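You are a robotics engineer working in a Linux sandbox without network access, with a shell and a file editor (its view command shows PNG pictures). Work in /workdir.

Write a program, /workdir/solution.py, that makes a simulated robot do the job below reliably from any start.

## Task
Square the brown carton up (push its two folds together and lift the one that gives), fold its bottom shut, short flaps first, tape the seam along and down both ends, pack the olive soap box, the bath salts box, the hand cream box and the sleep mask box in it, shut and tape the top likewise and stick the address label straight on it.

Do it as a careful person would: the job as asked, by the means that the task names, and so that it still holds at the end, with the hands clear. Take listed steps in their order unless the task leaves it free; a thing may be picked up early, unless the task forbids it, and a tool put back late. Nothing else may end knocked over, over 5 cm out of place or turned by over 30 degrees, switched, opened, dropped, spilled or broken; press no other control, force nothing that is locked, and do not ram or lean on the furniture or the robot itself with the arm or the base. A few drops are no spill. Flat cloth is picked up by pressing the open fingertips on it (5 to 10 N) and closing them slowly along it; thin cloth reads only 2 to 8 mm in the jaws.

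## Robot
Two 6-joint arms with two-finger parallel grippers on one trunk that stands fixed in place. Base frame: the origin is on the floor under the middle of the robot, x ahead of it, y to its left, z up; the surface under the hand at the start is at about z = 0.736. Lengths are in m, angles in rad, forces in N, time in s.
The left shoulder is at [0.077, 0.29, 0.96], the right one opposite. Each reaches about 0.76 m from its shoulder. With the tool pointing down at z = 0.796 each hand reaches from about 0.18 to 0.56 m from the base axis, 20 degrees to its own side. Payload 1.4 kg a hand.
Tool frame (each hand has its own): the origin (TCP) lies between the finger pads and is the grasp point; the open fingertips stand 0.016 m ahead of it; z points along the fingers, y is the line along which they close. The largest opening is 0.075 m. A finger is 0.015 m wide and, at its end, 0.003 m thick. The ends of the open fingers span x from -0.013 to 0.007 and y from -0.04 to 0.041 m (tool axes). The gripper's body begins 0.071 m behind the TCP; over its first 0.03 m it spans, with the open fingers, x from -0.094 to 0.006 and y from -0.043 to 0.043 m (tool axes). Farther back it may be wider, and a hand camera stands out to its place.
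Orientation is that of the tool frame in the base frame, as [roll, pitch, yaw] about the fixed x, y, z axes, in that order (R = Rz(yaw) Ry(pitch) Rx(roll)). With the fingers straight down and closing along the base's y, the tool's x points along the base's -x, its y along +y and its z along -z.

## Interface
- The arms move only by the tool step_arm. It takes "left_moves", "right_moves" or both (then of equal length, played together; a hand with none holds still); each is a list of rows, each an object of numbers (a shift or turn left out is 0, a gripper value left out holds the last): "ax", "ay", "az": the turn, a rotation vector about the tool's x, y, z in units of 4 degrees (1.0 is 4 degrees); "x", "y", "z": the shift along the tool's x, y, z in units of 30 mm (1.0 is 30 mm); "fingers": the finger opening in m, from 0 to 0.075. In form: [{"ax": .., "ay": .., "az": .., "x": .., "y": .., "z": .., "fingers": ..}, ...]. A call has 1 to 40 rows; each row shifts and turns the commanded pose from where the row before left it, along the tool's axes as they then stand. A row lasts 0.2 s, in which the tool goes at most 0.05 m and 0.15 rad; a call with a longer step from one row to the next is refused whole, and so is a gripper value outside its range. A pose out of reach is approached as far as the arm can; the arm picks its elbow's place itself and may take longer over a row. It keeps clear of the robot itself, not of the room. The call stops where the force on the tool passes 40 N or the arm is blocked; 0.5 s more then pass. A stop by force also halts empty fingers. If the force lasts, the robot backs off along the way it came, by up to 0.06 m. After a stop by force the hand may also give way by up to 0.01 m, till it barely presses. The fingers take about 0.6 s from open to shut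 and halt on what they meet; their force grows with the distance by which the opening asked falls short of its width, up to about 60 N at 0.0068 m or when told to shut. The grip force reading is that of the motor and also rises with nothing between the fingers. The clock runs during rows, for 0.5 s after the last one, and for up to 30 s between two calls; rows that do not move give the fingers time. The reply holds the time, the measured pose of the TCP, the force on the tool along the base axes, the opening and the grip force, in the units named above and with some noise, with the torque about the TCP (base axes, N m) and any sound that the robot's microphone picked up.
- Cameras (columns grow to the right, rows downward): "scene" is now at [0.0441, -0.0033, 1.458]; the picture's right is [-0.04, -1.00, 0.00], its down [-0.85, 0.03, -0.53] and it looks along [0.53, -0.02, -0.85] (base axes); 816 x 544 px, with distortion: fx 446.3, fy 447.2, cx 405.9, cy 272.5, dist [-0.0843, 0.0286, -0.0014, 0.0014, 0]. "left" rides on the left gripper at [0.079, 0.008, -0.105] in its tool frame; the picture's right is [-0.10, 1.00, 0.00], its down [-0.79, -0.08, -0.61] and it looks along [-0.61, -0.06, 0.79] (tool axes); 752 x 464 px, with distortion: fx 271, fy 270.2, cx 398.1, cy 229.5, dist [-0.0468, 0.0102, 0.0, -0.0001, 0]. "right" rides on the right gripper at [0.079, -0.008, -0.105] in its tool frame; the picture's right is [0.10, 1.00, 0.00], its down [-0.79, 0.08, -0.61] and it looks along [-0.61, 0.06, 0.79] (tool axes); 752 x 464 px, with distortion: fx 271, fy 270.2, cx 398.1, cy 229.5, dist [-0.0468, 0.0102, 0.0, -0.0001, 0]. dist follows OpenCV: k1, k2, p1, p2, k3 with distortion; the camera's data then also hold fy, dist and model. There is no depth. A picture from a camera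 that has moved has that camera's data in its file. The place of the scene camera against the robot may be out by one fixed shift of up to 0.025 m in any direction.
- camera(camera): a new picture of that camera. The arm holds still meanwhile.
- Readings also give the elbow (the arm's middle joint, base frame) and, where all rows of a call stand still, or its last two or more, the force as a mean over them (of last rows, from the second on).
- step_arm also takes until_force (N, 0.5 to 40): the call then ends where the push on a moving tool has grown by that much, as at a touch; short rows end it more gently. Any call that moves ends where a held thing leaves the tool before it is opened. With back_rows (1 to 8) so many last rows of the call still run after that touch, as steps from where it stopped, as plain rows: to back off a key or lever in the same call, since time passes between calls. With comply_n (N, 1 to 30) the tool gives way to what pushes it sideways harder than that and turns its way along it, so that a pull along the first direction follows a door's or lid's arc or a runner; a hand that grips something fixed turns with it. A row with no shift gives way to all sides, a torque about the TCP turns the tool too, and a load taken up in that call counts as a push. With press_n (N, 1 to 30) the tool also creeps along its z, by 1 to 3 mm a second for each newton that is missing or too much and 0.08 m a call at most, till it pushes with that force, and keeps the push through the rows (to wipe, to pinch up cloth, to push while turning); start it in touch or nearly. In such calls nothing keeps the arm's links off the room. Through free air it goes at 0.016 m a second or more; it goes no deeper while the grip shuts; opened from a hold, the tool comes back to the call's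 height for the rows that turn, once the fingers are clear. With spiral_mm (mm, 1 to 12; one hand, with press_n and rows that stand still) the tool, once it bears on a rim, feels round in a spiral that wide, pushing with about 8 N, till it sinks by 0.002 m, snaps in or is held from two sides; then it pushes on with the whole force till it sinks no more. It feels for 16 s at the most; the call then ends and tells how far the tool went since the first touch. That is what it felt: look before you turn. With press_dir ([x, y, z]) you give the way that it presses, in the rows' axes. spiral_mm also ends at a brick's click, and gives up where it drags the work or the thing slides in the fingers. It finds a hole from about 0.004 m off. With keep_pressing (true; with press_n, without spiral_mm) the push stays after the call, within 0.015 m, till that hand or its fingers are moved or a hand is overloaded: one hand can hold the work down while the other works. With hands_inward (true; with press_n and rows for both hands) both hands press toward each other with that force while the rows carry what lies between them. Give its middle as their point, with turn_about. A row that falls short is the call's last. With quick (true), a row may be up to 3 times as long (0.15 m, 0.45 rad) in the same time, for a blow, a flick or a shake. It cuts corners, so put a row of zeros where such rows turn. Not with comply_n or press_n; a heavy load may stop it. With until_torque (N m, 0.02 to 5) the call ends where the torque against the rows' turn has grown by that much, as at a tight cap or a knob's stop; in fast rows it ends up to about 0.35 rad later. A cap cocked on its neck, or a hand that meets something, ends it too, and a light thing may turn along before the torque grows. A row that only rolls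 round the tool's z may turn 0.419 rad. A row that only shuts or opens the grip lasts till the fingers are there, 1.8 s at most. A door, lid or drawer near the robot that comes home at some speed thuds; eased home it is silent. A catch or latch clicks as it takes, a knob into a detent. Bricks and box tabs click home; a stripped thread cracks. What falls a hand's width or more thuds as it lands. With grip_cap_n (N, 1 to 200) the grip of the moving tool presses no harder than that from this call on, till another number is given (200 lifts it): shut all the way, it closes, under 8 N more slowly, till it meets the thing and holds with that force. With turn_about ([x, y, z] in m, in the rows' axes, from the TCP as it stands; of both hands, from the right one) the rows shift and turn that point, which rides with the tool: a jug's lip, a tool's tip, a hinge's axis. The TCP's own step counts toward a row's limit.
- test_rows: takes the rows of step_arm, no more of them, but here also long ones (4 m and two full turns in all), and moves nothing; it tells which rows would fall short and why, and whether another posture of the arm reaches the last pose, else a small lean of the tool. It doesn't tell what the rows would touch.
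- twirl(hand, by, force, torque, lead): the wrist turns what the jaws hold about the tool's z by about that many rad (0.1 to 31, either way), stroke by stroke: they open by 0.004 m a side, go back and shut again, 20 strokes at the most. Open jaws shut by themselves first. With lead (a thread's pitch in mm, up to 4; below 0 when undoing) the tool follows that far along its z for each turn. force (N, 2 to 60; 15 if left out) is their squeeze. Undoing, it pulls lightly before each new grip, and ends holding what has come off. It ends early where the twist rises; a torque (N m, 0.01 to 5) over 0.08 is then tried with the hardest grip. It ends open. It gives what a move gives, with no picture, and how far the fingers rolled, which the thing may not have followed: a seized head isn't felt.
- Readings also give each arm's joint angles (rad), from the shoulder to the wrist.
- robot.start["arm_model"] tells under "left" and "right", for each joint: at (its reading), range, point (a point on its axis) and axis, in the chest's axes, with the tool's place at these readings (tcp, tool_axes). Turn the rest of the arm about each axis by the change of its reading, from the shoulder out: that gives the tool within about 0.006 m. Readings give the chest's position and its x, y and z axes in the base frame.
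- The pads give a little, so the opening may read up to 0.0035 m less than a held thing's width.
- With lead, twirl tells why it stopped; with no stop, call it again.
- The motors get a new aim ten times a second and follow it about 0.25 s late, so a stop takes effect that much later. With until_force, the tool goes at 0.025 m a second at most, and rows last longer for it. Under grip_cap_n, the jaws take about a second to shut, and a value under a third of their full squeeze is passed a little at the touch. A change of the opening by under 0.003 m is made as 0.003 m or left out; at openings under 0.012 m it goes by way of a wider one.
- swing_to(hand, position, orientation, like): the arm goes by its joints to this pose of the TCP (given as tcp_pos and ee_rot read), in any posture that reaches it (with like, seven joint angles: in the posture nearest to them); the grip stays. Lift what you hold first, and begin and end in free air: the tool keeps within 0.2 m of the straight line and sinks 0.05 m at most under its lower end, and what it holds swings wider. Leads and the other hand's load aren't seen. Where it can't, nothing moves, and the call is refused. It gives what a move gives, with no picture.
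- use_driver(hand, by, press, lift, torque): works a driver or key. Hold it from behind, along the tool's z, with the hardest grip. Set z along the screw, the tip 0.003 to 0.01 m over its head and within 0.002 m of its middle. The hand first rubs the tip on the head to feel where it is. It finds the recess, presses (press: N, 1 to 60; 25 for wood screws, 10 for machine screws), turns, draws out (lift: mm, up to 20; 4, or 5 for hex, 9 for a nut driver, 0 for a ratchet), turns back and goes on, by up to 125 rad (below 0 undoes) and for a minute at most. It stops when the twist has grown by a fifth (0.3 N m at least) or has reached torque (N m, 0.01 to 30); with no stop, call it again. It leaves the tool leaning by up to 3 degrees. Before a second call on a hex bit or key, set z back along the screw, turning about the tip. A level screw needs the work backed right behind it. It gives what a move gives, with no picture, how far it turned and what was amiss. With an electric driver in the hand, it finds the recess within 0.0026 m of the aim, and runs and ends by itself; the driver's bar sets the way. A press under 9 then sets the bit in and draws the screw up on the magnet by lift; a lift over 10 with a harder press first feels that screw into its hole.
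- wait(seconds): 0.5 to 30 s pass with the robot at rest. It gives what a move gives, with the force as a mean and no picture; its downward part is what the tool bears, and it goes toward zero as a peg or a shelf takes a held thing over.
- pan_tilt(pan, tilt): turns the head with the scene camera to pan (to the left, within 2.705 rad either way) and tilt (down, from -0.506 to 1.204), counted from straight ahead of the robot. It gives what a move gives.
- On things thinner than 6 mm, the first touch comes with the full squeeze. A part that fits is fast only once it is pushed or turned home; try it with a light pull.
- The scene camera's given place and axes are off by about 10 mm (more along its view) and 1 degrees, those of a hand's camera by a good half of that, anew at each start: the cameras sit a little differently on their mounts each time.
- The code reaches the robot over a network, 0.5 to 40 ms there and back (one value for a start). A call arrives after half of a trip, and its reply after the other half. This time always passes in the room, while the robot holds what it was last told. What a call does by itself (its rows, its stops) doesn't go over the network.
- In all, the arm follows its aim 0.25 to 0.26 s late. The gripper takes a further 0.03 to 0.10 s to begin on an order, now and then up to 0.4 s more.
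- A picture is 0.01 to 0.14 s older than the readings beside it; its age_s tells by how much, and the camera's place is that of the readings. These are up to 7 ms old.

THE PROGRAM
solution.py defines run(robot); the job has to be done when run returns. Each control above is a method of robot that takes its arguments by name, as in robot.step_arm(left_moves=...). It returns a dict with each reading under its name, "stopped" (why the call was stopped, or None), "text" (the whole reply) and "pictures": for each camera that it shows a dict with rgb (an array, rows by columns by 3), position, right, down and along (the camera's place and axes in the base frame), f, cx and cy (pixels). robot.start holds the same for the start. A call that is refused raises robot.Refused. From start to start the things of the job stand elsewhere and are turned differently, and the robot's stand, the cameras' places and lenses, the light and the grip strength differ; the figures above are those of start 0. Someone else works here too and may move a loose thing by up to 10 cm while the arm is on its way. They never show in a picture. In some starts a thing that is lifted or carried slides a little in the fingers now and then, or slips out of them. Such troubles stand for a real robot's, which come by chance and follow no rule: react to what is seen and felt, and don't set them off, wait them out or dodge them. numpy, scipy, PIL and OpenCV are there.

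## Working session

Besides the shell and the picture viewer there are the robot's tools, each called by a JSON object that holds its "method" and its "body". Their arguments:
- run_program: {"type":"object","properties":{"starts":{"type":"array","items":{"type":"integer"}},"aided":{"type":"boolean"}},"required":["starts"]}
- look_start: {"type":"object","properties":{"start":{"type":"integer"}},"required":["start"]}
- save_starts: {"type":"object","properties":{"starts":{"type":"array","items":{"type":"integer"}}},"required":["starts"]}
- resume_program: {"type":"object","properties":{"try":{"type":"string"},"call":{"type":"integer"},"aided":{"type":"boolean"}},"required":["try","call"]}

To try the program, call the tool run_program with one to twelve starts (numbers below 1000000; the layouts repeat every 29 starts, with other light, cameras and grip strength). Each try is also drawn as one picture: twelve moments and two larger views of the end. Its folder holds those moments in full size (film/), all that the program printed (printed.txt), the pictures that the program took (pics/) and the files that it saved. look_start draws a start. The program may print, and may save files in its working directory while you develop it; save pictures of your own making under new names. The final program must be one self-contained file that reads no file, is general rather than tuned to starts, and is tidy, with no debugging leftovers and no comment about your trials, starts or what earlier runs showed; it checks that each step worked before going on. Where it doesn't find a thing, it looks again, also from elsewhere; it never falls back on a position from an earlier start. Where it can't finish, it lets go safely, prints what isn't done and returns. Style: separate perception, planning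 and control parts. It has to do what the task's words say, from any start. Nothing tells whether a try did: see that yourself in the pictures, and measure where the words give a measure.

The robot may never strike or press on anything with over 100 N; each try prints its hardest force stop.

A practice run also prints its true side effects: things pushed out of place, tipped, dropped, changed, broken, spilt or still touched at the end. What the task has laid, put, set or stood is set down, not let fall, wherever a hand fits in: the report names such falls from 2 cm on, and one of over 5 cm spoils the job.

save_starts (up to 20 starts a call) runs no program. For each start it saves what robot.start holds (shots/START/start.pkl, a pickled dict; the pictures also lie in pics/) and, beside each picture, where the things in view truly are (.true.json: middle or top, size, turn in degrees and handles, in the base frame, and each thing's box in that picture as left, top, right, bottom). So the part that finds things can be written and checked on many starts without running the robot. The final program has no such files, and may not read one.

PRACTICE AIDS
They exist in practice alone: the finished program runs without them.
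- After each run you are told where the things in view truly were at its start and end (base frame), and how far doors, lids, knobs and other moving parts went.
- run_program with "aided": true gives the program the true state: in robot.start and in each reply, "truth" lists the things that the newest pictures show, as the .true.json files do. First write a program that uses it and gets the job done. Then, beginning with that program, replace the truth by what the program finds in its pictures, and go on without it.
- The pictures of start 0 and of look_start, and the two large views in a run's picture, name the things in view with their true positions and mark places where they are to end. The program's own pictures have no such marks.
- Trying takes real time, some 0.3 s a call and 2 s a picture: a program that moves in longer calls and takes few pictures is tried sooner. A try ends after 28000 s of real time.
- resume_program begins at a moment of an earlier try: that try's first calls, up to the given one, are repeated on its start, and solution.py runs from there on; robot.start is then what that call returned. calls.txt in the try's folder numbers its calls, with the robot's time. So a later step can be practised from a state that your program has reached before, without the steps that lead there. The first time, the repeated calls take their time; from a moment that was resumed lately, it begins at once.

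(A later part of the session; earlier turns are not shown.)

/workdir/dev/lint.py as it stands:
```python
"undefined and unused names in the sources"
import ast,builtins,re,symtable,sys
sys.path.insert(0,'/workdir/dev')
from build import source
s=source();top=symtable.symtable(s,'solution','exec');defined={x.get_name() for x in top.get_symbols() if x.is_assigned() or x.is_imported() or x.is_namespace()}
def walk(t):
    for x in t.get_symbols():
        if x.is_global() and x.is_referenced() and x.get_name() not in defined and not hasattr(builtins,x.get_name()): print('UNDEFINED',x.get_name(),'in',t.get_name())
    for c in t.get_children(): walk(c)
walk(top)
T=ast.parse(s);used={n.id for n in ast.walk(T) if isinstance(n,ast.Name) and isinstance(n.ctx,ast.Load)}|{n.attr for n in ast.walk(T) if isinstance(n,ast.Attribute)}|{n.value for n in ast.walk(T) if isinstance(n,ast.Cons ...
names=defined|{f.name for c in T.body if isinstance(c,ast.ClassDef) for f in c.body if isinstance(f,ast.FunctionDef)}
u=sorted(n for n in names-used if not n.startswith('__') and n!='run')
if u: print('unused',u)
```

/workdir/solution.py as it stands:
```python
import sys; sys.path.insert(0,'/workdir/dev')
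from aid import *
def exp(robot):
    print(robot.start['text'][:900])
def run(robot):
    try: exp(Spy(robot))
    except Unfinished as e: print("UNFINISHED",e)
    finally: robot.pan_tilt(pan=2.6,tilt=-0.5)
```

```bash
cd /workdir && cat src/00_base.py src/10_control.py
```

```text
"""Make up a flat carton, pack four boxes in it, tape it and label it, with two arms.

The parts, in order: geometry and the robot's model, control, perception, planning, the job.
Poses are (position, rotation matrix) in the base frame; lengths are in m and angles in rad.
"""
import itertools
from collections import Counter, namedtuple
from contextlib import suppress
from functools import partial

import cv2
import numpy as np
from scipy import ndimage
from scipy.linalg import block_diag
from scipy.optimize import least_squares
from scipy.spatial import ConvexHull
from scipy.spatial.distance import cdist
from scipy.spatial.transform import Rotation

# ======================================================================================
# Geometry
# ======================================================================================

rad, deg, norm = np.radians, np.degrees, np.linalg.norm
X, Y, UP = np.eye(3)


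def vec(*values):
    return np.array(values, float)


def unit(v):
    return np.asarray(v, float) / norm(v)


def level(v):
    """The horizontal direction of a vector."""
    return unit([v[0], v[1], 0.0])


def cross(a, b):
    return vec(a[1] * b[2] - a[2] * b[1], a[2] * b[0] - a[0] * b[2], a[0] * b[1] - a[1] * b[0])


def heading(v):
    return np.arctan2(v[1], v[0])


def wrap(angle, period=2 * np.pi):
    return (angle + period / 2) % period - period / 2


def rot_x(a):
    c, s = np.cos(a), np.sin(a)
    return np.array([[1, 0, 0], [0, c, -s], [0, s, c]])


def rot_y(a):
    c, s = np.cos(a), np.sin(a)
    return np.array([[c, 0, s], [0, 1, 0], [-s, 0, c]])


def rot_z(a):
    c, s = np.cos(a), np.sin(a)
    return np.array([[c, -s, 0], [s, c, 0], [0, 0, 1]])


def turn(v):
    """The rotation matrix of a rotation vector."""
    return cv2.Rodrigues(np.asarray(v, float))[0]


def turn_of(R):
    """The rotation vector of a rotation matrix."""
    return Rotation.from_matrix(R).as_rotvec()


def compose(a, b):
    return a[0] + a[1] @ b[0], a[1] @ b[1]


def invert(a):
    return -a[1].T @ a[0], a[1].T


def place(pose, points):
    """Points given in a pose's frame, in the outer frame."""
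    return pose[0] + np.asarray(points, float) @ pose[1].T


def local(pose, points):
    """Points given in the outer frame, in a pose's frame."""
    return (np.asarray(points, float) - pose[0]) @ pose[1]


def shifted(pose, by):
    return (pose[0] + by,) + pose[1:]


def above(pose, height):
    return pose[0] + height * UP, pose[1]


def backed(pose, distance):
    """A tool pose drawn back along the fingers."""
    return pose[0] - distance * pose[1][:, 2], pose[1]


def swung(pose, pivot, rotation):
    """The pose turned about a point by a rotation vector."""
    Q = turn(rotation)
    return pivot + Q @ (pose[0] - pivot), Q @ pose[1]


def pushing(pose, force):
    """A pose in which the tool also pushes with a force."""
    return pose[0], pose[1], np.asarray(force, float)


def push_of(pose):
    return pose[2] if len(pose) > 2 else np.zeros(3)


def blend(a, b, t):
    return a[0] + (b[0] - a[0]) * t, a[1] @ turn(turn_of(a[1].T @ b[1]) * t), push_of(a) + (push_of(b) - push_of(a)) * t


def apart(a, b):
    """Distance and angle between two poses."""
    return norm(a[0] - b[0]), np.arccos(np.clip((np.sum(a[1] * b[1]) - 1) / 2, -1, 1))


def search(ease, start, spread, enough=0.012, rounds=40, tries=3):
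    """Numbers near `start` for which ease(numbers) is as large as can be, up to `enough`; and that ease.

    An evolution strategy that learns its spread, begun anew and wider if it ends short."""
    start, spread = np.array(start, float), np.array(spread, float)
    count, rng = len(start), np.random.default_rng(0)
    weights = unit(np.log(count + 4.5) - np.log(np.arange(1, count + 5))) ** 2

    def rated(z):
        value = ease(start + z * spread)
        return min(value, enough) - 0.001 * z @ z / count, value, z

    best = rated(np.zeros(count))
    for attempt in range(tries):
        middle, covariance = rng.normal(0, attempt / 2, count), np.eye(count) * (1 + attempt)
        for done in range(rounds):
            if best[1] >= enough and (done > 5 or not best[2].any()):
                break
            brood = sorted(map(rated, rng.multivariate_normal(middle, covariance, 2 * len(weights))), key=lambda r: -r[0])
            best = max(best, brood[0], key=lambda r: r[0])
            steps = np.array([z for _, _, z in brood[:len(weights)]]) - middle
            middle, covariance = middle + weights @ steps, 0.8 * covariance + 0.2 * (steps.T * weights) @ steps
        if best[1] > enough / 3:
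            break
    return start + best[2] * spread, best[1]


# ======================================================================================
# The robot's model
# ======================================================================================

HANDS = ("left", "right")
SIDE = {"left": 1, "right": -1}
OTHER = {"left": "right", "right": "left"}
DOWN = np.diag([-1.0, 1.0, -1.0])
OPEN, EMPTY = 0.075, 0.00005                  # the fingers' widest opening, and the most that they read with nothing in them
TIP = vec(0.0, 0.0, 0.016)                    # end of the fingers, tool frame
JOINT_MIN = vec(-2.58, -1.535, 0.035, -1.535, 0.035, -2.059)
JOINT_MAX = vec(2.58, 2.059, 3.054, 1.535, 3.106, 2.059)
SHUNNED = vec(0.0, 0.0, 0.0, 0.0, 0.08, 0.0)    # the ends of the fifth joint's range, where the fourth and the sixth line up
UPPER_ARM, FOREARM, WRIST_LINK = 0.264, vec(0.245, 0.0, 0.06), 0.074
WRIST_TO_TCP = vec(0.044, 0.0, 0.1663)
STIFFNESS = vec(80.0, 80.0, 80.0, 10.0, 10.0, 10.0)   # of the motors, N m per rad
FLEX = vec(1.2, 1.2, 1.2, 9.0, 8.0, 8.0) * 1e-3   # sag that the motors miss, rad per N m of the arm's weight
GIVE = 0.5 * FLEX                                 # the same for loads on the tool


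# Balls (x, y, z, radius) that cover one finger, from its inner face outward, and the rest of the hand.
FINGER_BALLS = np.array([(0.001, 0.001, 0.012, 0.004), (-0.004, 0.003, 0.002, 0.005)]
                        + [(x, 0.006, -0.012, 0.0065) for x in (-0.002, -0.018)]
                        + [(x, 0.01, -0.03, 0.0105) for x in (-0.006, -0.023, -0.04)]
                        + [(x, 0.018, -0.057, 0.0165) for x in (-0.011, -0.042, -0.073)])
HAND_BALLS = np.array([(x, y, -0.086, 0.017) for x in (-0.079, -0.056, -0.032, -0.009) for y in (-0.029, 0.0, 0.029)]
                      + [(x, 0.0, -0.123, 0.01) for x in (0.0, 0.02, 0.04, 0.06)] + [(0.089, 0.0, -0.121, 0.02)]
                      + [(-0.044, 0.0, z, 0.031) for z in (-0.115, -0.14, -0.166)])
FOREARM_BALLS = np.array([(x, 0.0, 0.06, 0.038) for x in (0.245, 0.205, 0.165)]
                         + [(0.125, 0.0, 0.053, 0.04), (0.085, 0.0, 0.046, 0.046), (0.04, 0.0, 0.04, 0.055), (0.0, 0.0, 0.0, 0.05)])


# What a hand holds, in its tool frame: balls that cover it, its weight and where that acts, and its working point.
# `source` is a pose in which the hand can let go of it; at an opening under `least` it is lost.
Load = namedtuple("Load", "balls weight centre point source least", defaults=(np.zeros((0, 4)), 0.0, TIP, TIP, None, -1.0))


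def hand_balls(width):
    finger = FINGER_BALLS + (0.0, width / 2, 0.0, 0.0)
    return np.vstack([finger, finger * (1, -1, 1, 1), HAND_BALLS])


class Arm:
    """The links of one arm, with its shoulder shifted from the nominal place."""

    def __init__(self, hand, shift=(0.0, 0.0, 0.0)):
        self.hand, self.side = hand, SIDE[hand]
        self.shoulder = vec(0.06, 0.3 * self.side, 0.96) + shift

    def chain(self, q):
        """Tool pose, and a point and the axis of each joint."""
        s = self.side
        R1 = rot_z(-s * q[0])
        p2 = self.shoulder + 0.02 * R1[:, 0]
        p3 = p2 + R1 @ vec(np.sin(q[1]), 0, np.cos(q[1])) * UPPER_ARM
        p4 = p3 + R1 @ rot_y(q[1] + q[2] - np.pi / 2) @ FOREARM
        R4 = R1 @ rot_y(q[1] + q[2] + q[3] - np.pi)
        p5 = p4 - WRIST_LINK * R4[:, 2]
        R5 = R4 @ rot_x(s * (q[4] - np.pi / 2))
        R = R5 @ rot_z(s * q[5]) @ DOWN
        points = np.array([self.shoulder, p2, p3, p4, p5, p5])
        axes = np.array([-s * UP, R1[:, 1], R1[:, 1], R1[:, 1], s * R4[:, 0], s * R5[:, 2]])
        return (p5 + R @ WRIST_TO_TCP, R), points, axes

    def forward(self, q):
        return self.chain(q)[0]

    def inverse(self, pose):
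        """Joint angles for a tool pose, and by how far the arm is too short (it is stretched then)."""
        s = self.side
        w = pose[0] - pose[1] @ WRIST_TO_TCP - self.shoulder
        yaw = heading(w)
        R = rot_z(-yaw) @ pose[1]
        pitch = np.arctan2(R[0, 2], R[2, 2])
        r = np.hypot(w[0], w[1]) - 0.02 - WRIST_LINK * np.sin(pitch)
        z = w[2] - WRIST_LINK * np.cos(pitch)
        fore, d = norm(FOREARM), max(np.hypot(r, z), 1e-6)
        c = (d * d + UPPER_ARM ** 2 - fore ** 2) / (2 * d * UPPER_ARM)
        q2 = np.arctan2(r, z) - np.arccos(min(max(c, -1), 1))
        q3 = np.arctan2(r - UPPER_ARM * np.sin(q2), z - UPPER_ARM * np.cos(q2)) + np.arctan2(FOREARM[2], FOREARM[0]) - q2
        M = rot_y(pitch - np.pi).T @ R @ DOWN
        q = vec(-s * yaw, q2, q3 % (2 * np.pi), wrap(pitch - q2 - q3),
                np.pi / 2 + s * np.arctan2(-M[1, 2], M[2, 2]), s * np.arctan2(-M[0, 1], M[0, 0]))
        return q, d - UPPER_ARM - fore

    def joints(self, pose):
        return self.inverse(pose)[0]

    def jacobian(self, q, at):
        """How a point of the tool moves with each joint, 3 by 6."""
        pose, points, axes = self.chain(q)
        return cross(axes.T, (place(pose, at) - points).T)

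    def balls(self, q, width, load=Load()):
        """Centres and radii of balls that cover the load, the fingers, the hand and the arm, in that order."""
        pose, points, axes = self.chain(q)
        p2, p3, p4, p5 = points[1:5]
        hand, wrist = np.vstack([load.balls, hand_balls(width)]), self.side * axes[4]
        forearm = (p3, rot_z(-self.side * q[0]) @ rot_y(q[1] + q[2] - np.pi / 2))
        centres = [place(pose, hand[:, :3]), p5 + 0.063 * wrist, p5 + 0.028 * wrist, (p4 + p5) / 2 + 0.03 * wrist,
                   place(forearm, FOREARM_BALLS[:, :3]), p3 + np.outer((0.2, 0.4, 0.6, 0.8), p2 - p3)]
        return np.vstack(centres), np.r_[hand[:, 3], 0.039, 0.033, 0.033, FOREARM_BALLS[:, 3], [0.042] * 4]

    def gravity_torques(self, q):
        (_, R), points, axes = self.chain(q)
        p2, p3, p4, p5 = points[1:5]
        centres = np.array([p2, (p2 + p3) / 2, (p3 + p4) / 2, 0.3 * p4 + 0.7 * p5, p5 + 0.03 * R[:, 2], p5 + 0.085 * R[:, 2]])
        weights = 9.81 * vec(0.0, 1.24, 0.85, 0.46, 0.35, 0.51)
        arms = np.cumsum((weights[:, None] * centres)[::-1], 0)[::-1] - np.cumsum(weights[::-1])[::-1, None] * points
        return arms[:, 0] * axes[:, 1] - arms[:, 1] * axes[:, 0]


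NOMINAL = {hand: Arm(hand) for hand in HANDS}


class TrueArm(Arm):
    """An arm as it really is: its joints are off from their readings and give under its weight."""

    def __init__(self, hand, shift=(0.0, 0.0, 0.0), offset=(0.0,) * 6):
        super().__init__(hand, shift)
        self.offset = np.array(offset)

    def from_reading(self, q):
        return q + self.offset + FLEX * self.gravity_torques(q)

    def to_reading(self, q):
        return q - self.offset - FLEX * self.gravity_torques(q)

    def strain(self, q, load, force):
        """How far the commands must lie beyond these joint angles to carry a load and push with a force."""
        torques = self.jacobian(q, load.point).T @ force
        if load.weight:
            torques += load.weight * self.jacobian(q, load.centre)[2]
        return torques * (1 / STIFFNESS + GIVE)

    def margins(self, pose, strain=0.0):
        """How far each joint is from its limits and the arm from being stretched, in rad; below 0 is beyond.

        The limits hold for the commands, and also for the links themselves, which start at the nominal shoulder."""
        (q, short), (links, links_short) = self.inverse(pose), NOMINAL[self.hand].inverse(pose)
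        angles, spare = np.array([q + strain - self.offset, links]), -max(short, links_short) - 0.004
        return np.append(np.minimum(angles - JOINT_MIN, JOINT_MAX - angles).min(0) - SHUNNED, 10 * spare + np.clip(20 * spare, -0.08, 0))

    def slack(self, pose):
        return self.margins(pose).min()


def tool(yaw=0.0, pitch=0.0, roll=0.0):
    """Tool rotation from degrees: pitch 0 points down and 90 level, toward the heading yaw."""
    return rot_z(rad(yaw)) @ rot_y(-rad(pitch)) @ DOWN @ rot_z(rad(roll))


def holding(point, R, at=TIP):
    """The tool pose with rotation R that brings its own point `at` to a point."""
    return np.asarray(point, float) - R @ at, R


class Unfinished(Exception):
    """A step cannot be done; the text says why."""


def found(thing, name):
    if thing is None:
        raise Unfinished("the %s is not to be seen" % name)
    return thing


# ======================================================================================
# Control: moving the arms and taking pictures
# ======================================================================================

class View:
    """A picture with its camera."""

    def __init__(self, name, picture, q, give, widths):
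        self.name, self.q, self.give, self.widths, self.rgb = name, q, give, widths, picture["rgb"]
        self.told = (np.array(picture["position"], float),
                     Rotation.from_matrix(np.column_stack([picture[k] for k in ("right", "down", "along")])).as_matrix())
        self.pose, self.hands, self.balls = self.told, {}, {}
        self.focal = vec(picture["f"], picture.get("fy", picture["f"]))
        self.centre = vec(picture["cx"], picture["cy"])
        self.dist = np.array(picture.get("dist", np.zeros(5)), float)

    def _distortion(self, x, y):
        k1, k2, p1, p2, k3 = self.dist
        r = np.minimum(x * x + y * y, 4.0)
        return 1 + r * (k1 + r * (k2 + r * k3)), 2 * p1 * x * y + p2 * (r + 2 * x * x), p1 * (r + 2 * y * y) + 2 * p2 * x * y

    def project(self, points, pose=None):
        P = local(pose or self.pose, points)
        depth = np.maximum(P[..., 2], 1e-3)
        x, y = P[..., 0] / depth, P[..., 1] / depth
        gain, dx, dy = self._distortion(x, y)
        return np.stack([x * gain + dx, y * gain + dy], -1) * self.focal + self.centre

    def rays(self, pixels):
        xd, yd = np.moveaxis((np.asarray(pixels, float) - self.centre) / self.focal, -1, 0)
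        x, y = xd, yd
        for _ in range(10):
            gain, dx, dy = self._distortion(x, y)
            x, y = (xd - dx) / gain, (yd - dy) / gain
        return np.stack([x, y, np.ones_like(x)], -1) @ self.pose[1].T


class Rig:
    """The robot, moved in true poses: makes up for the readings' errors, friction, loads and pushes."""

    ROW_SHIFT, ROW_TURN = 0.044, 0.135

    def __init__(self, robot):
        self.robot, self.reading = robot, robot.start
        self.arm = {hand: TrueArm(hand) for hand in HANDS}
        self.mount = {name: np.zeros(6) for name in HANDS + ("scene",)}
        self.home = {hand: self.read_joints(hand) for hand in HANDS}
        self.sent = {hand: self.read_pose(hand) for hand in HANDS}
        self.aim = {hand: self.pose(hand) for hand in HANDS}
        self.lead = {hand: np.zeros(6) for hand in HANDS}
        self.trim = {hand: np.zeros(6) for hand in HANDS}
        self.load = {hand: Load() for hand in HANDS}

    def call(self, name, **arguments):
        try:
            reply = getattr(self.robot, name)(**arguments)
        except self.robot.Refused as refusal:
            raise Unfinished("the robot refused: %s" % refusal) from None
        if "left_tcp_pos" in reply:
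            self.reading = reply
        return reply

    def read_pose(self, hand):
        return (np.array(self.reading[hand + "_tcp_pos"]),
                Rotation.from_euler("xyz", self.reading[hand + "_ee_rot"]).as_matrix())

    def read_joints(self, hand):
        coarse = np.array(self.reading[hand + "_joint angles"])[[0, 1, 3, 4, 5, 6]]
        fine = NOMINAL[hand].joints(self.read_pose(hand))
        return fine if np.abs(fine - coarse).max() < 0.02 else coarse

    def torques(self, hand):
        """What loads the motors, from how far they are off their commands."""
        return STIFFNESS * np.clip(self.read_joints(hand) - NOMINAL[hand].joints(self.sent[hand]), -0.4, 0.4)

    def joints(self, hand):
        return self.arm[hand].from_reading(self.read_joints(hand)) + GIVE * self.torques(hand)

    def pose(self, hand):
        return self.arm[hand].forward(self.joints(hand))

    def width(self, hand):
        return self.reading[hand + "_grip_width"]

    def where(self, hand):
        """The place of the hand's working point."""
        return place(self.pose(hand), self.load[hand].point)

    def lag(self, hand):
        """Where the working point is, less where it was aimed."""
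        return self.where(hand) - place(self.aim[hand], self.load[hand].point)

    def push(self, hand):
        """The force that the working point exerts, from the motors' loads."""
        arm, q, load = self.arm[hand], self.joints(hand), self.load[hand]
        torques = -self.torques(hand) - STIFFNESS * self.lead[hand] - load.weight * arm.jacobian(q, load.centre)[2]
        trust = 1 / vec(0.4, 0.6, 0.5, 0.07, 0.07, 0.07)
        return np.linalg.lstsq(arm.jacobian(q, load.point).T * trust[:, None], torques * trust, rcond=None)[0]

    def look(self, name="scene"):
        picture = self.call("camera", camera=name)["pictures"][name]
        view = View(name, picture, {hand: self.read_joints(hand) for hand in HANDS},
                    {hand: GIVE * self.torques(hand) for hand in HANDS}, {hand: self.width(hand) for hand in HANDS})
        self.correct(view)
        return view

    def correct(self, view, hands=HANDS):
        """Give a view the true poses of its camera and of the hands."""
        for hand in hands:
            q = self.arm[hand].from_reading(view.q[hand]) + view.give[hand]
            view.hands[hand] = self.arm[hand].forward(q)
            if hands is HANDS:
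                view.balls[hand] = self.arm[hand].balls(q, view.widths[hand])
        mount = self.mount[view.name]
        view.pose = compose(view.told, (mount[:3], turn(mount[3:])))
        if view.name != "scene":
            view.pose = compose(view.hands[view.name], compose(invert(NOMINAL[view.name].forward(view.q[view.name])), view.pose))

    def turn_head(self, pan, tilt):
        self.call("pan_tilt", pan=float(pan), tilt=float(tilt))

    def wait(self, seconds):
        self.call("wait", seconds=float(seconds))

    def _commands(self, hand, poses):
        """What to command for these true poses, with the lead that overcomes each joint's friction."""
        arm = self.arm[hand]
        before, lead, commands, leads = arm.joints(self.aim[hand]), self.lead[hand], [], []
        for pose in poses:
            q = arm.joints(pose)
            friction = vec(0.005, 0.006, 0.009, 0.009, 0.007, 0.006)
            friction[1] += 0.0011 * abs(arm.gravity_torques(q)[1])
            lead = np.clip(lead + 3.0 * (q - before), -friction, friction)
            wanted = arm.to_reading(q) + lead + self.trim[hand] + arm.strain(q, self.load[hand], push_of(pose))
            wanted[2] = max(wanted[2], 0.3)
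            commands.append(NOMINAL[hand].forward(np.clip(wanted, JOINT_MIN + 0.003, JOINT_MAX - 0.003)))
            leads.append(lead)
            before = q
        return commands, leads

    def anchor(self, hand):
        """Make the robot's commanded pose known again, where the hand now is."""
        self.aim[hand], self.lead[hand], self.trim[hand] = self.pose(hand), np.zeros(6), np.zeros(6)
        command = self._commands(hand, [self.aim[hand]])[0][0]
        try:
            self.call("swing_to", hand=hand, position=command[0].tolist(), like=self.reading[hand + "_joint angles"],
                      orientation=Rotation.from_matrix(command[1]).as_euler("xyz").tolist())
            self.sent[hand] = command
        except Unfinished:
            self.sent[hand] = self.read_pose(hand)

    def relax(self):
        """Stop pushing on anything, and forget the loads that are gone."""
        for hand in HANDS:
            self.aim[hand], self.trim[hand] = self.pose(hand), np.zeros(6)
        self.move(hold=10, **self.aim)
        self.load = {hand: load if self.width(hand) > load.least else Load() for hand, load in self.load.items()}

    def follow(self, paths, fingers=None, hold=0, late=False, **options):
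        """Play a pose per row for each hand named. The fingers go to their openings at once, or `late` on the way."""
        count = max(len(path) for path in paths.values()) + hold
        paths = {hand: list(path) + [path[-1]] * (count - len(path)) for hand, path in paths.items()}
        plans = {hand: self._commands(hand, path) for hand, path in paths.items()}
        steps = []
        for i in range(count):
            ends = {hand: (plan[0][i - 1] if i else self.sent[hand], plan[0][i]) for hand, plan in plans.items()}
            parts = int(max(np.max(np.divide(apart(*pair), (0.049, 0.147))) for pair in ends.values())) + 1
            steps += [(i, {hand: blend(*pair, (k + 1) / parts) for hand, pair in ends.items()}) for k in range(parts)]
        for first in range(0, len(steps), 40):
            moves = {hand + "_moves": [] for hand in paths}
            for i, step in steps[first:first + 40]:
                for hand, command in step.items():
                    shift, R = compose(invert(self.sent[hand]), command)
                    row = dict(zip(("x", "y", "z", "ax", "ay", "az"), np.r_[shift / 0.03, deg(turn_of(R)) / 4].tolist()))
                    if fingers and hand in fingers and (i > count - 4 or not late):
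                        row["fingers"] = float(np.clip(fingers[hand], 0.0, OPEN))
                    moves[hand + "_moves"].append(row)
                    self.sent[hand], self.aim[hand], self.lead[hand] = command, paths[hand][i], plans[hand][1][i]
            reply = self.call("step_arm", **moves, **options)
            if reply["stopped"] or "out of reach" in reply["text"]:
                grazed = "left the tool" in reply["text"] and not any(self.load[hand].source for hand in paths)
                for hand in HANDS:          # a stop changes the commands of both
                    paths.setdefault(hand, [self.aim[hand]] * count)
                    self.sent[hand] = self.read_pose(hand)
                    self.anchor(hand)
                if grazed:
                    reached = np.argmin(np.sum([[apart(pose, self.aim[hand])[0] for pose in path] for hand, path in paths.items()], 0))
                    return self.follow({hand: path[reached:] for hand, path in paths.items()}, fingers, 0, late, **options)
                raise Unfinished("an arm was stopped: %s" % (reply["stopped"] or "out of reach"))

    def move(self, step=0.03, fingers=None, hold=0, **ways):
        """Move each hand named in straight lines through its poses, the hands in step with each other."""
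        ways = {hand: way if isinstance(way, list) else [way] for hand, way in ways.items()}
        legs = max(len(way) for way in ways.values())
        ways = {hand: [self.aim[hand]] + way + [way[-1]] * (legs - len(way)) for hand, way in ways.items()}
        limit = (min(step, self.ROW_SHIFT), min(5 * step, self.ROW_TURN))
        paths = {hand: [] for hand in ways}
        for i in range(legs):
            rows = 1 + int(max(max(*np.divide(apart(way[i], way[i + 1]), limit), norm(push_of(way[i]) - push_of(way[i + 1])) / 3)
                               for way in ways.values()))
            for hand, way in ways.items():
                paths[hand] += [blend(way[i], way[i + 1], (k + 1) / rows) for k in range(rows)]
        self.follow(paths, fingers, hold)

    def sweep(self, fingers, step=0.04, **ways):
        """Move each hand named evenly in its joints through these joint angles: for long ways through free air.

        The fingers close only at the end, when nothing is between them any more."""
        limit = (min(step, self.ROW_SHIFT), min(5 * step, self.ROW_TURN))
        paths = {}
        for hand, way in ways.items():
            arm, path = self.arm[hand], [self.aim[hand]]
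            for a, b in zip([arm.joints(self.aim[hand])] + way, way):
                dense = [arm.forward(a + (b - a) * t) for t in np.linspace(0, 1, 2 + int(np.abs(b - a).max() / 0.015))]
                for pose, following in zip(dense[1:], dense[2:]):
                    if np.max(np.divide(apart(path[-1], following), limit)) > 1:
                        path.append(pose)
                path += [dense[-1]] * 2
            paths[hand] = path[1:-1]
        self.follow(paths, fingers, late=any(opening < self.width(hand) for hand, opening in fingers.items()))

    def grip(self, most=200, **openings):
        """Set the fingers' openings; they squeeze with no more than `most` N."""
        self.follow({hand: [self.aim[hand]] * (4 if most > 60 else 7) for hand in openings}, openings, grip_cap_n=most)

    def shortfall(self, hand, pose):
        """By how much each joint is short of a pose, as far as its range goes."""
        arm = self.arm[hand]
        return arm.from_reading(np.clip(arm.to_reading(arm.joints(pose)), JOINT_MIN, JOINT_MAX)) - self.joints(hand)

    def steer(self, hand):
        """In touch: trim the commands toward the aim, across the way that the hand pushes."""
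        aim, push = self.aim[hand], push_of(self.aim[hand])
        wanted = shifted(aim, push * (self.lag(hand) @ push) / max(push @ push, 1e-9))
        self.trim[hand] = np.clip(self.trim[hand] + 0.7 * self.shortfall(hand, wanted), -0.25, 0.25)

    def settle(self, *hands, rounds=2, within=0.0015):
        """In free air: trim the commands until the hands are where they are aimed."""
        for _ in range(rounds):
            off = [hand for hand in hands if norm(self.lag(hand)) > within or apart(self.pose(hand), self.aim[hand])[1] > 0.012]
            if not off:
                return
            for hand in off:
                if norm(self.lag(hand)) > 0.006 and self.push(hand) @ unit(self.lag(hand)) < -11:
                    raise Unfinished("the %s hand has met something" % hand)
                error = self.shortfall(hand, self.aim[hand])
                self.trim[hand], self.lead[hand] = np.clip(self.trim[hand] + error, -0.25, 0.25), self.lead[hand] + 3 * error
            self.follow({hand: [self.aim[hand]] for hand in off})
```

```bash
cd /workdir && cat src/05_things.py src/45_senses.py; grep -n "quality" src/35_outlines.py
```

```text
# ======================================================================================
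# The things' models
# ======================================================================================

LONG, SHORT, BOARD = 0.22, 0.16, 0.004        # the carton's inner length and width, its board
FLAP = 0.081
LONG_HINGE, SHORT_HINGE = 0.0505, 0.0465      # from the middle of the walls to the flaps' creases
INSET = 0.003                                 # of a flap's side from its wall's corner
NEAR, RIGHT, FAR, LEFT = range(4)             # the walls of the standing carton
ENDS, SIDES = (LEFT, RIGHT), (NEAR, FAR)
END_WALL, SIDE_WALL = dict(zip(HANDS, ENDS)), dict(zip(HANDS, SIDES))
UPPER, LOWER = range(2)
SQUARE = np.pi / 2
FLAT_HALF = vec((LONG + SHORT) / 2, LONG_HINGE + FLAP, 0.007)
END, TOP = LONG / 2 + BOARD, LONG_HINGE + BOARD / 2   # the outer faces of the shut carton, from its middle


class Carton:
    """Four hinged walls round the z axis, the long ones along x, with a flap at either end of each.

    `angle` is that of the near left corner. A flap is at 0 in line with its wall and at SQUARE when shut."""

    def __init__(self, pose, angle=SQUARE, flaps=None):
        self.pose, self.angle, self._walls, self._panels = pose, angle, {}, None
        self.flaps = np.zeros((2, 4)) if flaps is None else np.array(flaps, float)

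    def wall(self, wall):
        """A wall's frame: in the middle of its board, x along it, y inward and z along the carton's axis."""
        if wall not in self._walls:
            slant = vec(np.cos(self.angle), np.sin(self.angle), 0.0)
            middle = (-SHORT * slant, LONG * X, SHORT * slant, -LONG * X)[wall] / 2
            R = rot_z(np.pi * (wall // 2) + self.angle * (wall % 2))
            self._walls[wall] = compose(self.pose, (middle - BOARD / 2 * R[:, 1], R))
        return self._walls[wall]

    def flap(self, wall, end=UPPER, angle=None):
        """A flap's frame: in the middle of its crease, x along that, y inward and z to its free edge."""
        angle = self.flaps[end, wall] if angle is None else angle
        R = rot_y(np.pi * end)
        return compose(self.wall(wall), ((LONG_HINGE, SHORT_HINGE)[wall % 2] * R[:, 2], R @ rot_x(-angle)))

    def panels(self, but=()):
        """The walls, the upper flaps and the lower flaps, as boxes: pose and half sizes. `but` leaves out upper flaps."""
        if not self._panels:
            halves = [vec((LONG, SHORT)[wall % 2] / 2, BOARD / 2, (LONG_HINGE, SHORT_HINGE)[wall % 2]) for wall in range(4)]
            self._panels = [(self.wall(wall), halves[wall]) for wall in range(4)] + [
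                (backed(self.flap(wall, end), -FLAP / 2), vec(halves[wall][0] - INSET, BOARD / 2, FLAP / 2))
                for end in (UPPER, LOWER) for wall in range(4)]
        return [panel for index, panel in enumerate(self._panels) if index - 4 not in but]

    def bounds(self):
        """The box round it all."""
        points = local(self.pose, np.vstack([corners(panel) for panel in self.panels()]))
        return (place(self.pose, (points.max(0) + points.min(0)) / 2), self.pose[1]), np.ptp(points, axis=0) / 2

    def footing(self, height):
        """The level pose under its middle."""
        return vec(*self.pose[0][:2], height), rot_z(heading(self.pose[1][:, 0]))

    def stands(self):
        return self.pose[1][2, 2] > 0.9

    def shut(self, end):
        return self.flaps[end, list(SIDES)].min() > rad(78)

    def at(self, pose):
        return Carton(pose, self.angle, self.flaps)

    def moved(self, source, target):
        """The carton moved so that a frame that is fixed to it comes from one pose to another."""
        return self.at(compose(target, compose(invert(source), self.pose)))

    def folded(self, walls, degrees):
        """The carton with some upper flaps at other angles."""
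        flaps = self.flaps.copy()
        flaps[UPPER, list(walls)] = rad(degrees)
        return Carton(self.pose, self.angle, flaps)

    def inverted(self):
        """The same carton, described with its other end as the upper one."""
        return Carton((self.pose[0], self.pose[1] @ rot_x(np.pi)), np.pi - self.angle, self.flaps[::-1, [FAR, RIGHT, NEAR, LEFT]])


def lying(flat, angle):
    """The carton opened by an angle from flat, still on the same long wall."""
    return Carton(compose(flat, (vec(np.cos(angle) - 1, 0.0, np.sin(angle)) * SHORT / 2 + BOARD * UP, rot_x(SQUARE))), angle)


def flat_of(carton):
    """The pose that the lying carton has when it is flat."""
    R = rot_z(heading(carton.pose[1][:, 0]))
    return carton.wall(NEAR)[0] + R @ (SHORT / 2, 0.0, -BOARD / 2), R


def ways_to_rest(carton, height, righted):
    """How else the carton may have come to rest at its place. On its flaps it has the same outline as on its bottom, once `righted`."""
    spot = carton.footing(height)
    standing = Carton(above(spot, LONG_HINGE + FLAP))
    if not (carton.shut(UPPER) or carton.shut(LOWER)):
        return [lying(spot, rad(angle)) for angle in (2, 26, 60)] + [Carton(standing.pose, rad(angle)) for angle in (55, 82)]
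    standing = standing.folded(range(4), 90)
    return [*(standing.at(compose(spot, ((SHORT / 2 + BOARD) * UP, rot_x(roll)))) for roll in (-SQUARE, SQUARE)[:1 + righted]),
            standing.inverted().at(above(spot, TOP)) if righted else standing]


CORNERS = np.array(list(itertools.product((-1.0, 1.0), repeat=3)))
GOODS = ("olive soap box", "bath salts box", "hand cream box", "sleep mask box")
USUAL_HALF = dict(zip(GOODS, np.array([(75, 48, 30), (70, 45, 40), (85, 34, 30), (75, 50, 26)]) / 2000))
LABEL_HALF = vec(0.057, 0.038, 0.0)           # x along the label, from its free end to its feeder
FEEDER = (vec(0.026, 0.0, -0.0375), np.eye(3)), vec(0.059, 0.06, 0.0375)


def corners(box):
    return place(box[0], CORNERS * box[1])


def stacked(boxes):
    return tuple(np.array(part) for part in zip(*[(pose[0], pose[1], half) for pose, half in boxes]))


def within_frame(pose, boxes):
    """Boxes given in a pose's frame, in the outer frame."""
    return [(compose(pose, own), half) for own, half in boxes]


def drum(x, y, radius, *heights):
    angles = np.linspace(0, 2 * np.pi, 16, endpoint=False)
    return np.array([(x + radius * np.cos(a), y + radius * np.sin(a), z) for z in heights for a in angles])


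# The tape gun: x from its handle to its roller, z along the roll's axis and up when it lies on its plate.
GUN_HEIGHT, GUN_WEIGHT = 0.029, 4.3
ROLL, ROLLER, GUN_CENTRE = vec(0.04, 0.01, 0.0), vec(0.141, -0.05, 0.0), vec(0.026, 0.0, -0.01)
HANDLE = (vec(-0.09, -0.018, 0.0), np.eye(3)), vec(0.063, 0.011, 0.015)
GUN_BOXES = [HANDLE, ((ROLL, np.eye(3)), vec(0.048, 0.048, 0.029)), ((vec(0.115, -0.035, 0.0), rot_z(-0.5)), vec(0.042, 0.018, 0.029))]
GUN_ROOM = (vec(0.0, -0.02, 0.0), np.eye(3)), vec(0.16, 0.085, GUN_HEIGHT)
GUN_BALLS = np.array([(x, -0.018, 0.0, 0.018) for x in (-0.14, -0.115, -0.09, -0.04)]
                     + [(0.04 + 0.028 * np.cos(a), 0.01 + 0.028 * np.sin(a), 0.0, 0.029) for a in np.arange(6) * np.pi / 3]
                     + [(x, y, z, 0.015) for x, y in ((0.141, -0.05), (0.11, -0.033)) for z in (-0.014, 0.014)])
GUN_FEET = drum(0.03, 0.0, 0.05, 0.0)[::4]
GUN_PARTS = {"handle": corners(HANDLE), "roll": drum(0.04, 0.01, 0.0527, -0.024, 0.024), "hub": drum(0.04, 0.01, 0.036, 0.024),
             "plate": np.array([(x, y, -GUN_HEIGHT) for x, y in ((-0.037, -0.033), (0.145, -0.052), (0.072, 0.024), (-0.037, 0.024))]),
             "roll beside plate": drum(0.04, 0.01, 0.0527, -0.024)[1:8]}
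ABOUT_HANDLE = 2 * HANDLE[0][0] * Y, rot_x(np.pi)      # the half turn that leaves the handle where it is


# ======================================================================================
# Perception: looking at the work
# ======================================================================================

CAMERAS = ("scene",) + HANDS


def near(seen, expected, name):
    """A pose that was seen, unless the thing has been moved."""
    if np.max(np.divide(apart(found(seen, name), expected), (0.035, 0.3))) > 1:
        raise Unfinished("the %s is not where it was" % name)
    return seen


def doubts_at_rest(carton):
    rigid = carton.shut(LOWER) or carton.flaps[UPPER, LEFT] > 0.9
    untouched = carton.shut(LOWER) & (carton.flaps[UPPER] == 0)
    return doubts(height=0.0002 if untouched.all() else 0.001, angle=1.2 if rigid else 6,
                  flaps=8 * ~untouched if carton.stands() and not carton.shut(UPPER) else 2)


class Senses:
    """Takes pictures and finds in them how a thing differs from what is expected of it."""

    def __init__(self, rig):
        self.rig, self.table, self.usual, self.gun_home = rig, None, {}, None

    def picture(self, view):
        return Picture(view, self.table.bare, self.usual.get(view.name))

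    def pictures(self, *cameras):
        cameras = cameras or [camera for camera in CAMERAS if camera == "scene" or not len(self.rig.load[camera].balls)]
        return [self.picture(self.rig.look(camera)) for camera in cameras]

    def sights(self, pictures):
        return [CartonSight(picture, self.table) for picture in pictures]

    def lags(self, expected):
        """Where the hands are, less where they were aimed."""
        return {hand: self.rig.lag(hand) for hand in expected}

    def carton(self, expected):
        """The carton on the table."""
        sights = self.sights(self.pictures())
        carton = fit_carton(sights, expected, doubts_at_rest(expected))
        near(carton.wall(NEAR) if agreement(sights, carton) > 0.45 else None, expected.wall(NEAR), "carton")
        return carton

    def hanging(self, expected):
        """The carton as it hangs by its left flap."""
        sights = self.sights(self.pictures("scene", "left"))
        carton = fit_carton(sights, expected, doubts(0.006, 0.006, 6, 6, 10, (1, 1, 1, 6)), lambda carton: carton.flap(LEFT))
        return found(carton if agreement(sights, carton) > 0.5 else None, "carton in the hand")

    def gun(self, expected):
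        """The tape gun, about to be taken; where it lies the first time is its home."""
        gun = near(find_gun(self.pictures("scene", "right"), self.table), expected, "tape gun")
        self.gun_home = self.gun_home or gun
        return gun

    def gun_grip(self, expected):
        return found(find_gun_grip(self.pictures(*CAMERAS), self.rig.pose("right"), expected), "tape gun in the hand")

    def box(self, expected, name, half, hand, may_be_hidden=False):
        box = find_goods(name, self.pictures("scene", hand), self.table, (expected, half), False)
        return expected if may_be_hidden and not box else near(found(box, name)[0], expected, name)

    def label(self, expected):
        return near(fit_label(self.pictures("scene", "left"), expected), expected, "label")

    def held_label(self, expected):
        return fit_label(self.pictures("scene"), expected, (0.004, 0.004, 0.004, 0.1)) or expected

    def calibrate(self, views, flat):
        """Find the robot's errors from views of the flat carton, and give that's true pose."""
        own = [[view for view in views if view.name == hand] for hand in HANDS]
        tips = [(mine[0], pixels) for mine, pixels in zip(own, map(find_fingertips, own)) if pixels is not None]
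        for reaches in ((50, 50, 35, 20, 10, 5, 3, 3), (10, 5, 3, 3)):
            sightings = [pair for pair in ((view, sight_flat_carton(view, flat, reaches)) for view in views) if pair[1]]
            if min(sum(view.name == hand for view, _ in sightings) for hand in HANDS) < 4:
                raise Unfinished("the hands' cameras do not see the flat carton")
            flat, misfit = calibrate(self.rig, flat, sightings, tips)
            for view in views:
                self.rig.correct(view)
        self.rig.aim = {hand: self.rig.pose(hand) for hand in HANDS}
        if misfit > 6:
            raise Unfinished("the views of the flat carton do not agree")
        return flat
98:        numbers, quality = fit_outline(lambda numbers: [corners(box(numbers))], sights, starts, (0.012, 0.012, 0.5, 0.0 if known else 0.06, 0))
100:        return numbers, quality - 0.1 * place_is_taken
102:    numbers, quality = max(map(fit, spot_goods(name, pictures, table)), key=lambda one: one[1], default=(None, 0.0))
103:    if quality < 0.23:
119:    x, quality = fit_outline(lambda x: {name: place(pose(x), part) for name, part in GUN_PARTS.items()}, sights, [start], spread, prior)
120:    return pose(x), quality
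138:    gun, quality = max(fit(np.eye(3), ROLL), fit(rot_x(np.pi), ROLL + 0.027 * Y), key=lambda one: one[1])
139:    return gun if quality > 0.42 else None
144:    gun, quality = fit_gun(pictures, lambda x: compose(hand, compose((vec(x[0], 0.0, x[1]), rot_y(x[2])), invert(grip))),
146:    return compose(invert(gun), hand) if quality > 0.45 else None
170:    x, quality = fit_outline(lambda x: [corners((pose(x), LABEL_HALF))], sights, [np.zeros(4)], spread, 0.002)
171:    return pose(x) if quality > 0.4 else None
```

```bash
cd /workdir && cat runs/*/printed.txt 2>/dev/null | grep -h "an arm was stopped" | sed 's/.*an arm was stopped//' | sed 's/[0-9.]\+/N/g' | cut -c1-150 | sort | uniq -c | sort -rn | head -20; cat dev/dry.py | head -70; cat dev/mk.sh
```

```text
     15 : out of reachN
      6 : stopped in row N (left hand): the held thing left the tool; the comma
      5 : stopped in row N (right hand): the held thing left the tool; the commanded pose is now the measured oneN
      4 : stopped in row N (right hand): the held thing left the tool; the comm
      4 : stopped in row N (right hand): the held thing left the tool; the com
      4 : stopped in row N (left hand): the held thing left the tool; the commanded
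      3 : stopped in row N (left hand): the force on the tool passed its limit at N N (the readings are from after the stop); the commanded pose is now the me
      2 : stopped in row N (left hand): the force on the tool passed its l
      2 : out of reach
      1 : stopped in row N (right hand): the held thing left the tool; the 
      1 : stopped in row N (right hand): the held thing left the tool; the
      1 : stopped in row N (right hand): the force on the tool passed its limit at N N (the readings are from after the stop); the commanded pose is now the m
      1 : stopped in row N (right hand): the force on the tool passed its limit
      1 : stopped in row N (right hand): the arm was blocked; the commanded pose is now the measured one
      1 : stopped in row N (right hand): the arm was blocked (hand on something outside); the commanded pose is now the measured one
      1 : stopped in row N (right hand): the arm was blocked (hand on something out
      1 : stopped in row N (left hand): the held thing left the tool; the commanded pose is now the measured oneN
      1 : stopped in row N (left hand): the held thing left the tool; the commanded pose is now the meas
      1 : stopped in row N (left hand): the force on the tool passed its limit at N
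      1 : stopped in row N (left hand): the arm was blocked (forearm on someth
"kinematic dry run of the whole job: dry.py starts [first last]"
from feas import *
class FakeRig(Rig):
    def joints(s,h): return s.arm[h].joints(s.aim[h])
    def width(s,h): return s.w[h]
    def settle(s,*a,**k): s.t+=.7*bool(a)
    def steer(s,h): pass
    def follow(s,paths,fingers=None,hold=0,**k):
        s.t+=.5+.2*(hold+max(map(len,paths.values())))
        for h,p in paths.items(): s.aim[h]=p[-1]
        s.w.update(fingers or {})
class Echo:
    gun_home=None
    def gun(s,e): s.gun_home=s.gun_home or e;return e
    def __getattr__(s,n): return lambda e=None,*a:e
def take(s,hand,thickness,load=Load(),most=200): s.rig.w[hand]=max(thickness,.0004);s.rig.load[hand]=load._replace(source=s.rig.load[hand].source or s.rig.aim[hand][:2])
Performance.take=take
def find(J,name,finder,*places):
    J.rest();return {'carton':J.carton,'tape gun':J.gun,'label':J.label}.get(name) or J.goods.get(name) or finder.keywords['guess']
Bench.find=find;sol.tape_shares=lambda *a:[1]
LOG=[]
_perf=Job.perform;DONE=[];T0=[0]
def perform(s,p):
    if p.ease()<.001 or VERB: LOG.append('%s%s %s [%.0fs]'%(p.manoeuvre.func.__name__,brief(result(p)),worst(p),time.process_time()-T0[0]))
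    DONE.append(p.manoeuvre.func.__name__)
    try: return _perf(s,p)
    finally: T0[0]=time.process_time()
Job.perform=perform;Performance.let_go=lambda s:0
VERB='-v' in sys.argv
def job(s):
    rig,f,B,g,l,tb=W(s);rig.__class__=FakeRig;rig.t=0;rig.w=dict.fromkeys(HANDS,OPEN)
    J=Job(rig,Echo());J.table,J.carton,J.goods,J.gun,J.senses.gun_home,J.label=tb,lying(f,rad(2)),B,g,g,l;return J
def from_run(run,tag):
    "a Job saved by a real run, on the fake rig"
    import types;m=sys.modules.setdefault('aid',types.ModuleType('aid'))
    if not hasattr(m,'Truth'): m.Truth=type('Truth',(),{})
    J=pickle.load(open(rundir(run)+'/job_%s.pkl'%tag,'rb'))[0];rig=J.rig;rig.w={h:rig.width(h) for h in HANDS};rig.__class__=FakeRig;rig.t=0;h=J.__dict__.get('gun_home') or J.senses.gun_home;J.senses=Echo();J.senses.gun_home=h;return J
def at(s,a): J=job(s);J.__dict__.update(pickle.load(open('/workdir/tmp/dry%d_%d.pkl'%(s,a),'rb')));return J
def one(s):
    LOG.clear();DONE.clear();t=time.process_time();J=job(s);J.rest();end='ok'
    a,b=[int(x) for x in sys.argv[2:4]] if len(sys.argv)>3 else (1,99)
    if a>1: J.__dict__.update(pickle.load(open('/workdir/tmp/dry%d_%d.pkl'%(s,a),'rb')))
    try:
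        for i,(n,f) in list(enumerate(J.steps()))[a:b+1]:
            f();pickle.dump({k:v for k,v in J.__dict__.items() if k!='senses'},open('/workdir/tmp/dry%d_%d.pkl'%(s,i+1),'wb'))
    except Unfinished as e: end='FAIL %d %s: %s'%(i,n,e)
    print('%d %s sim %.0f cpu %.0f %s'%(s,end,J.rig.t,time.process_time()-t,' '.join('%s*%d'%(k,DONE.count(k)) for k in('move_gun','shift_flat','shift_open','shift_shut','move_box') if k in DONE))+''.join('\n    '+l for l in LOG),flush=True)
if __name__=='__main__': pmap(one,eval(sys.argv[1]))
#!/bin/bash
{ echo "import sys; sys.path.insert(0,'/workdir/dev')"; echo "from aid import *"; cat; cat <<'X'
def run(robot):
    try: exp(Spy(robot))
    except Unfinished as e: print("UNFINISHED",e)
    finally: robot.pan_tilt(pan=2.6,tilt=-0.5)
X
} > /workdir/solution.py
python3 /workdir/dev/lint.py
```

```bash
cd /workdir && grep -h -i "would meet" runs/103_start124/*.txt runs/103_start114/*.txt 2>/dev/null | cut -c1-400 | head -5; ls runs/103_start124
```

```text
calls.txt
film
film.png
pics
printed.txt
solution.py
```

```bash
cd /workdir && cat runs/103_start124/printed.txt | cut -c1-200 | head; grep -rh -o "[^.;]*would meet[^.;]*" runs/10[3-6]*/*.txt 2>/dev/null | sort | uniq -c | head -5; cat dev/gd.py | cut -c1-220 | head -20
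```

```text
Trouble with packing the olive soap box: an arm was stopped: stopped in row 4 (right hand): the held thing left the tool; the commanded pose is now the measured one.
Trouble with packing the bath salts box: an arm was stopped: out of reach.
Trouble with packing the bath salts box: an arm was stopped: out of reach.
Trouble with packing the bath salts box: an arm was stopped: out of reach.
Trouble with packing the bath salts box: an arm was stopped: out of reach.
Trouble with packing the bath salts box: an arm was stopped: out of reach.
Trouble with packing the bath salts box: an arm was stopped: out of reach.
Trouble with packing the bath salts box: an arm was stopped: out of reach.
Trouble with packing the bath salts box: an arm was stopped: out of reach.
Not done: packing the bath salts box, packing the hand cream box, packing the sleep mask box, shutting and taping the top, sticking the label on.
      1 right hand out of reach, approached as far as the arm can: row 2 (row 2: the arm would meet the robot's body
"gd.py run call: what is nearest to the trunk or the other arm where the guard stopped"
from aid import *
run=sys.argv[1];J=pickle.load(open(sorted(glob.glob(rundir(run)+'/job_c*.pkl'))[0],'rb'))[0]
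for d in trace(run):
    if 'out of reach' in d['text']:
        B={}
        for h in HANDS:
            q=J.rig.arm[h].to_reading(J.rig.arm[h].joints(d['pose'][h]));c,r=B[h]=NOMINAL[h].balls(q,d['w'][h]);g=box_gaps(stacked(TRUNK),c)-r;i,k=np.unravel_index(g.argmin(),g.shape)
            c2,r2=J.rig.arm[h].balls(J.rig.arm[h].joints(d['pose'][h]),d['w'][h])
            print(d['n'],d['where'],h,'trunk',i,'ball',k,'of',len(r),c[k].round(3),'gap %.1f (true arm %.1f)'%(g.min()*1000,(box_gaps(stacked(TRUNK),c2)-r2).min()*1000),'aim off',np.round(apart(d['pose'][h],d['aim'][h]),
        g=cdist(B['left'][0],B['right'][0])-B['right'][1]-B['left'][1][:,None];print('  arms %.1f'%(g.min()*1000-18),np.unravel_index(g.argmin(),g.shape))
```

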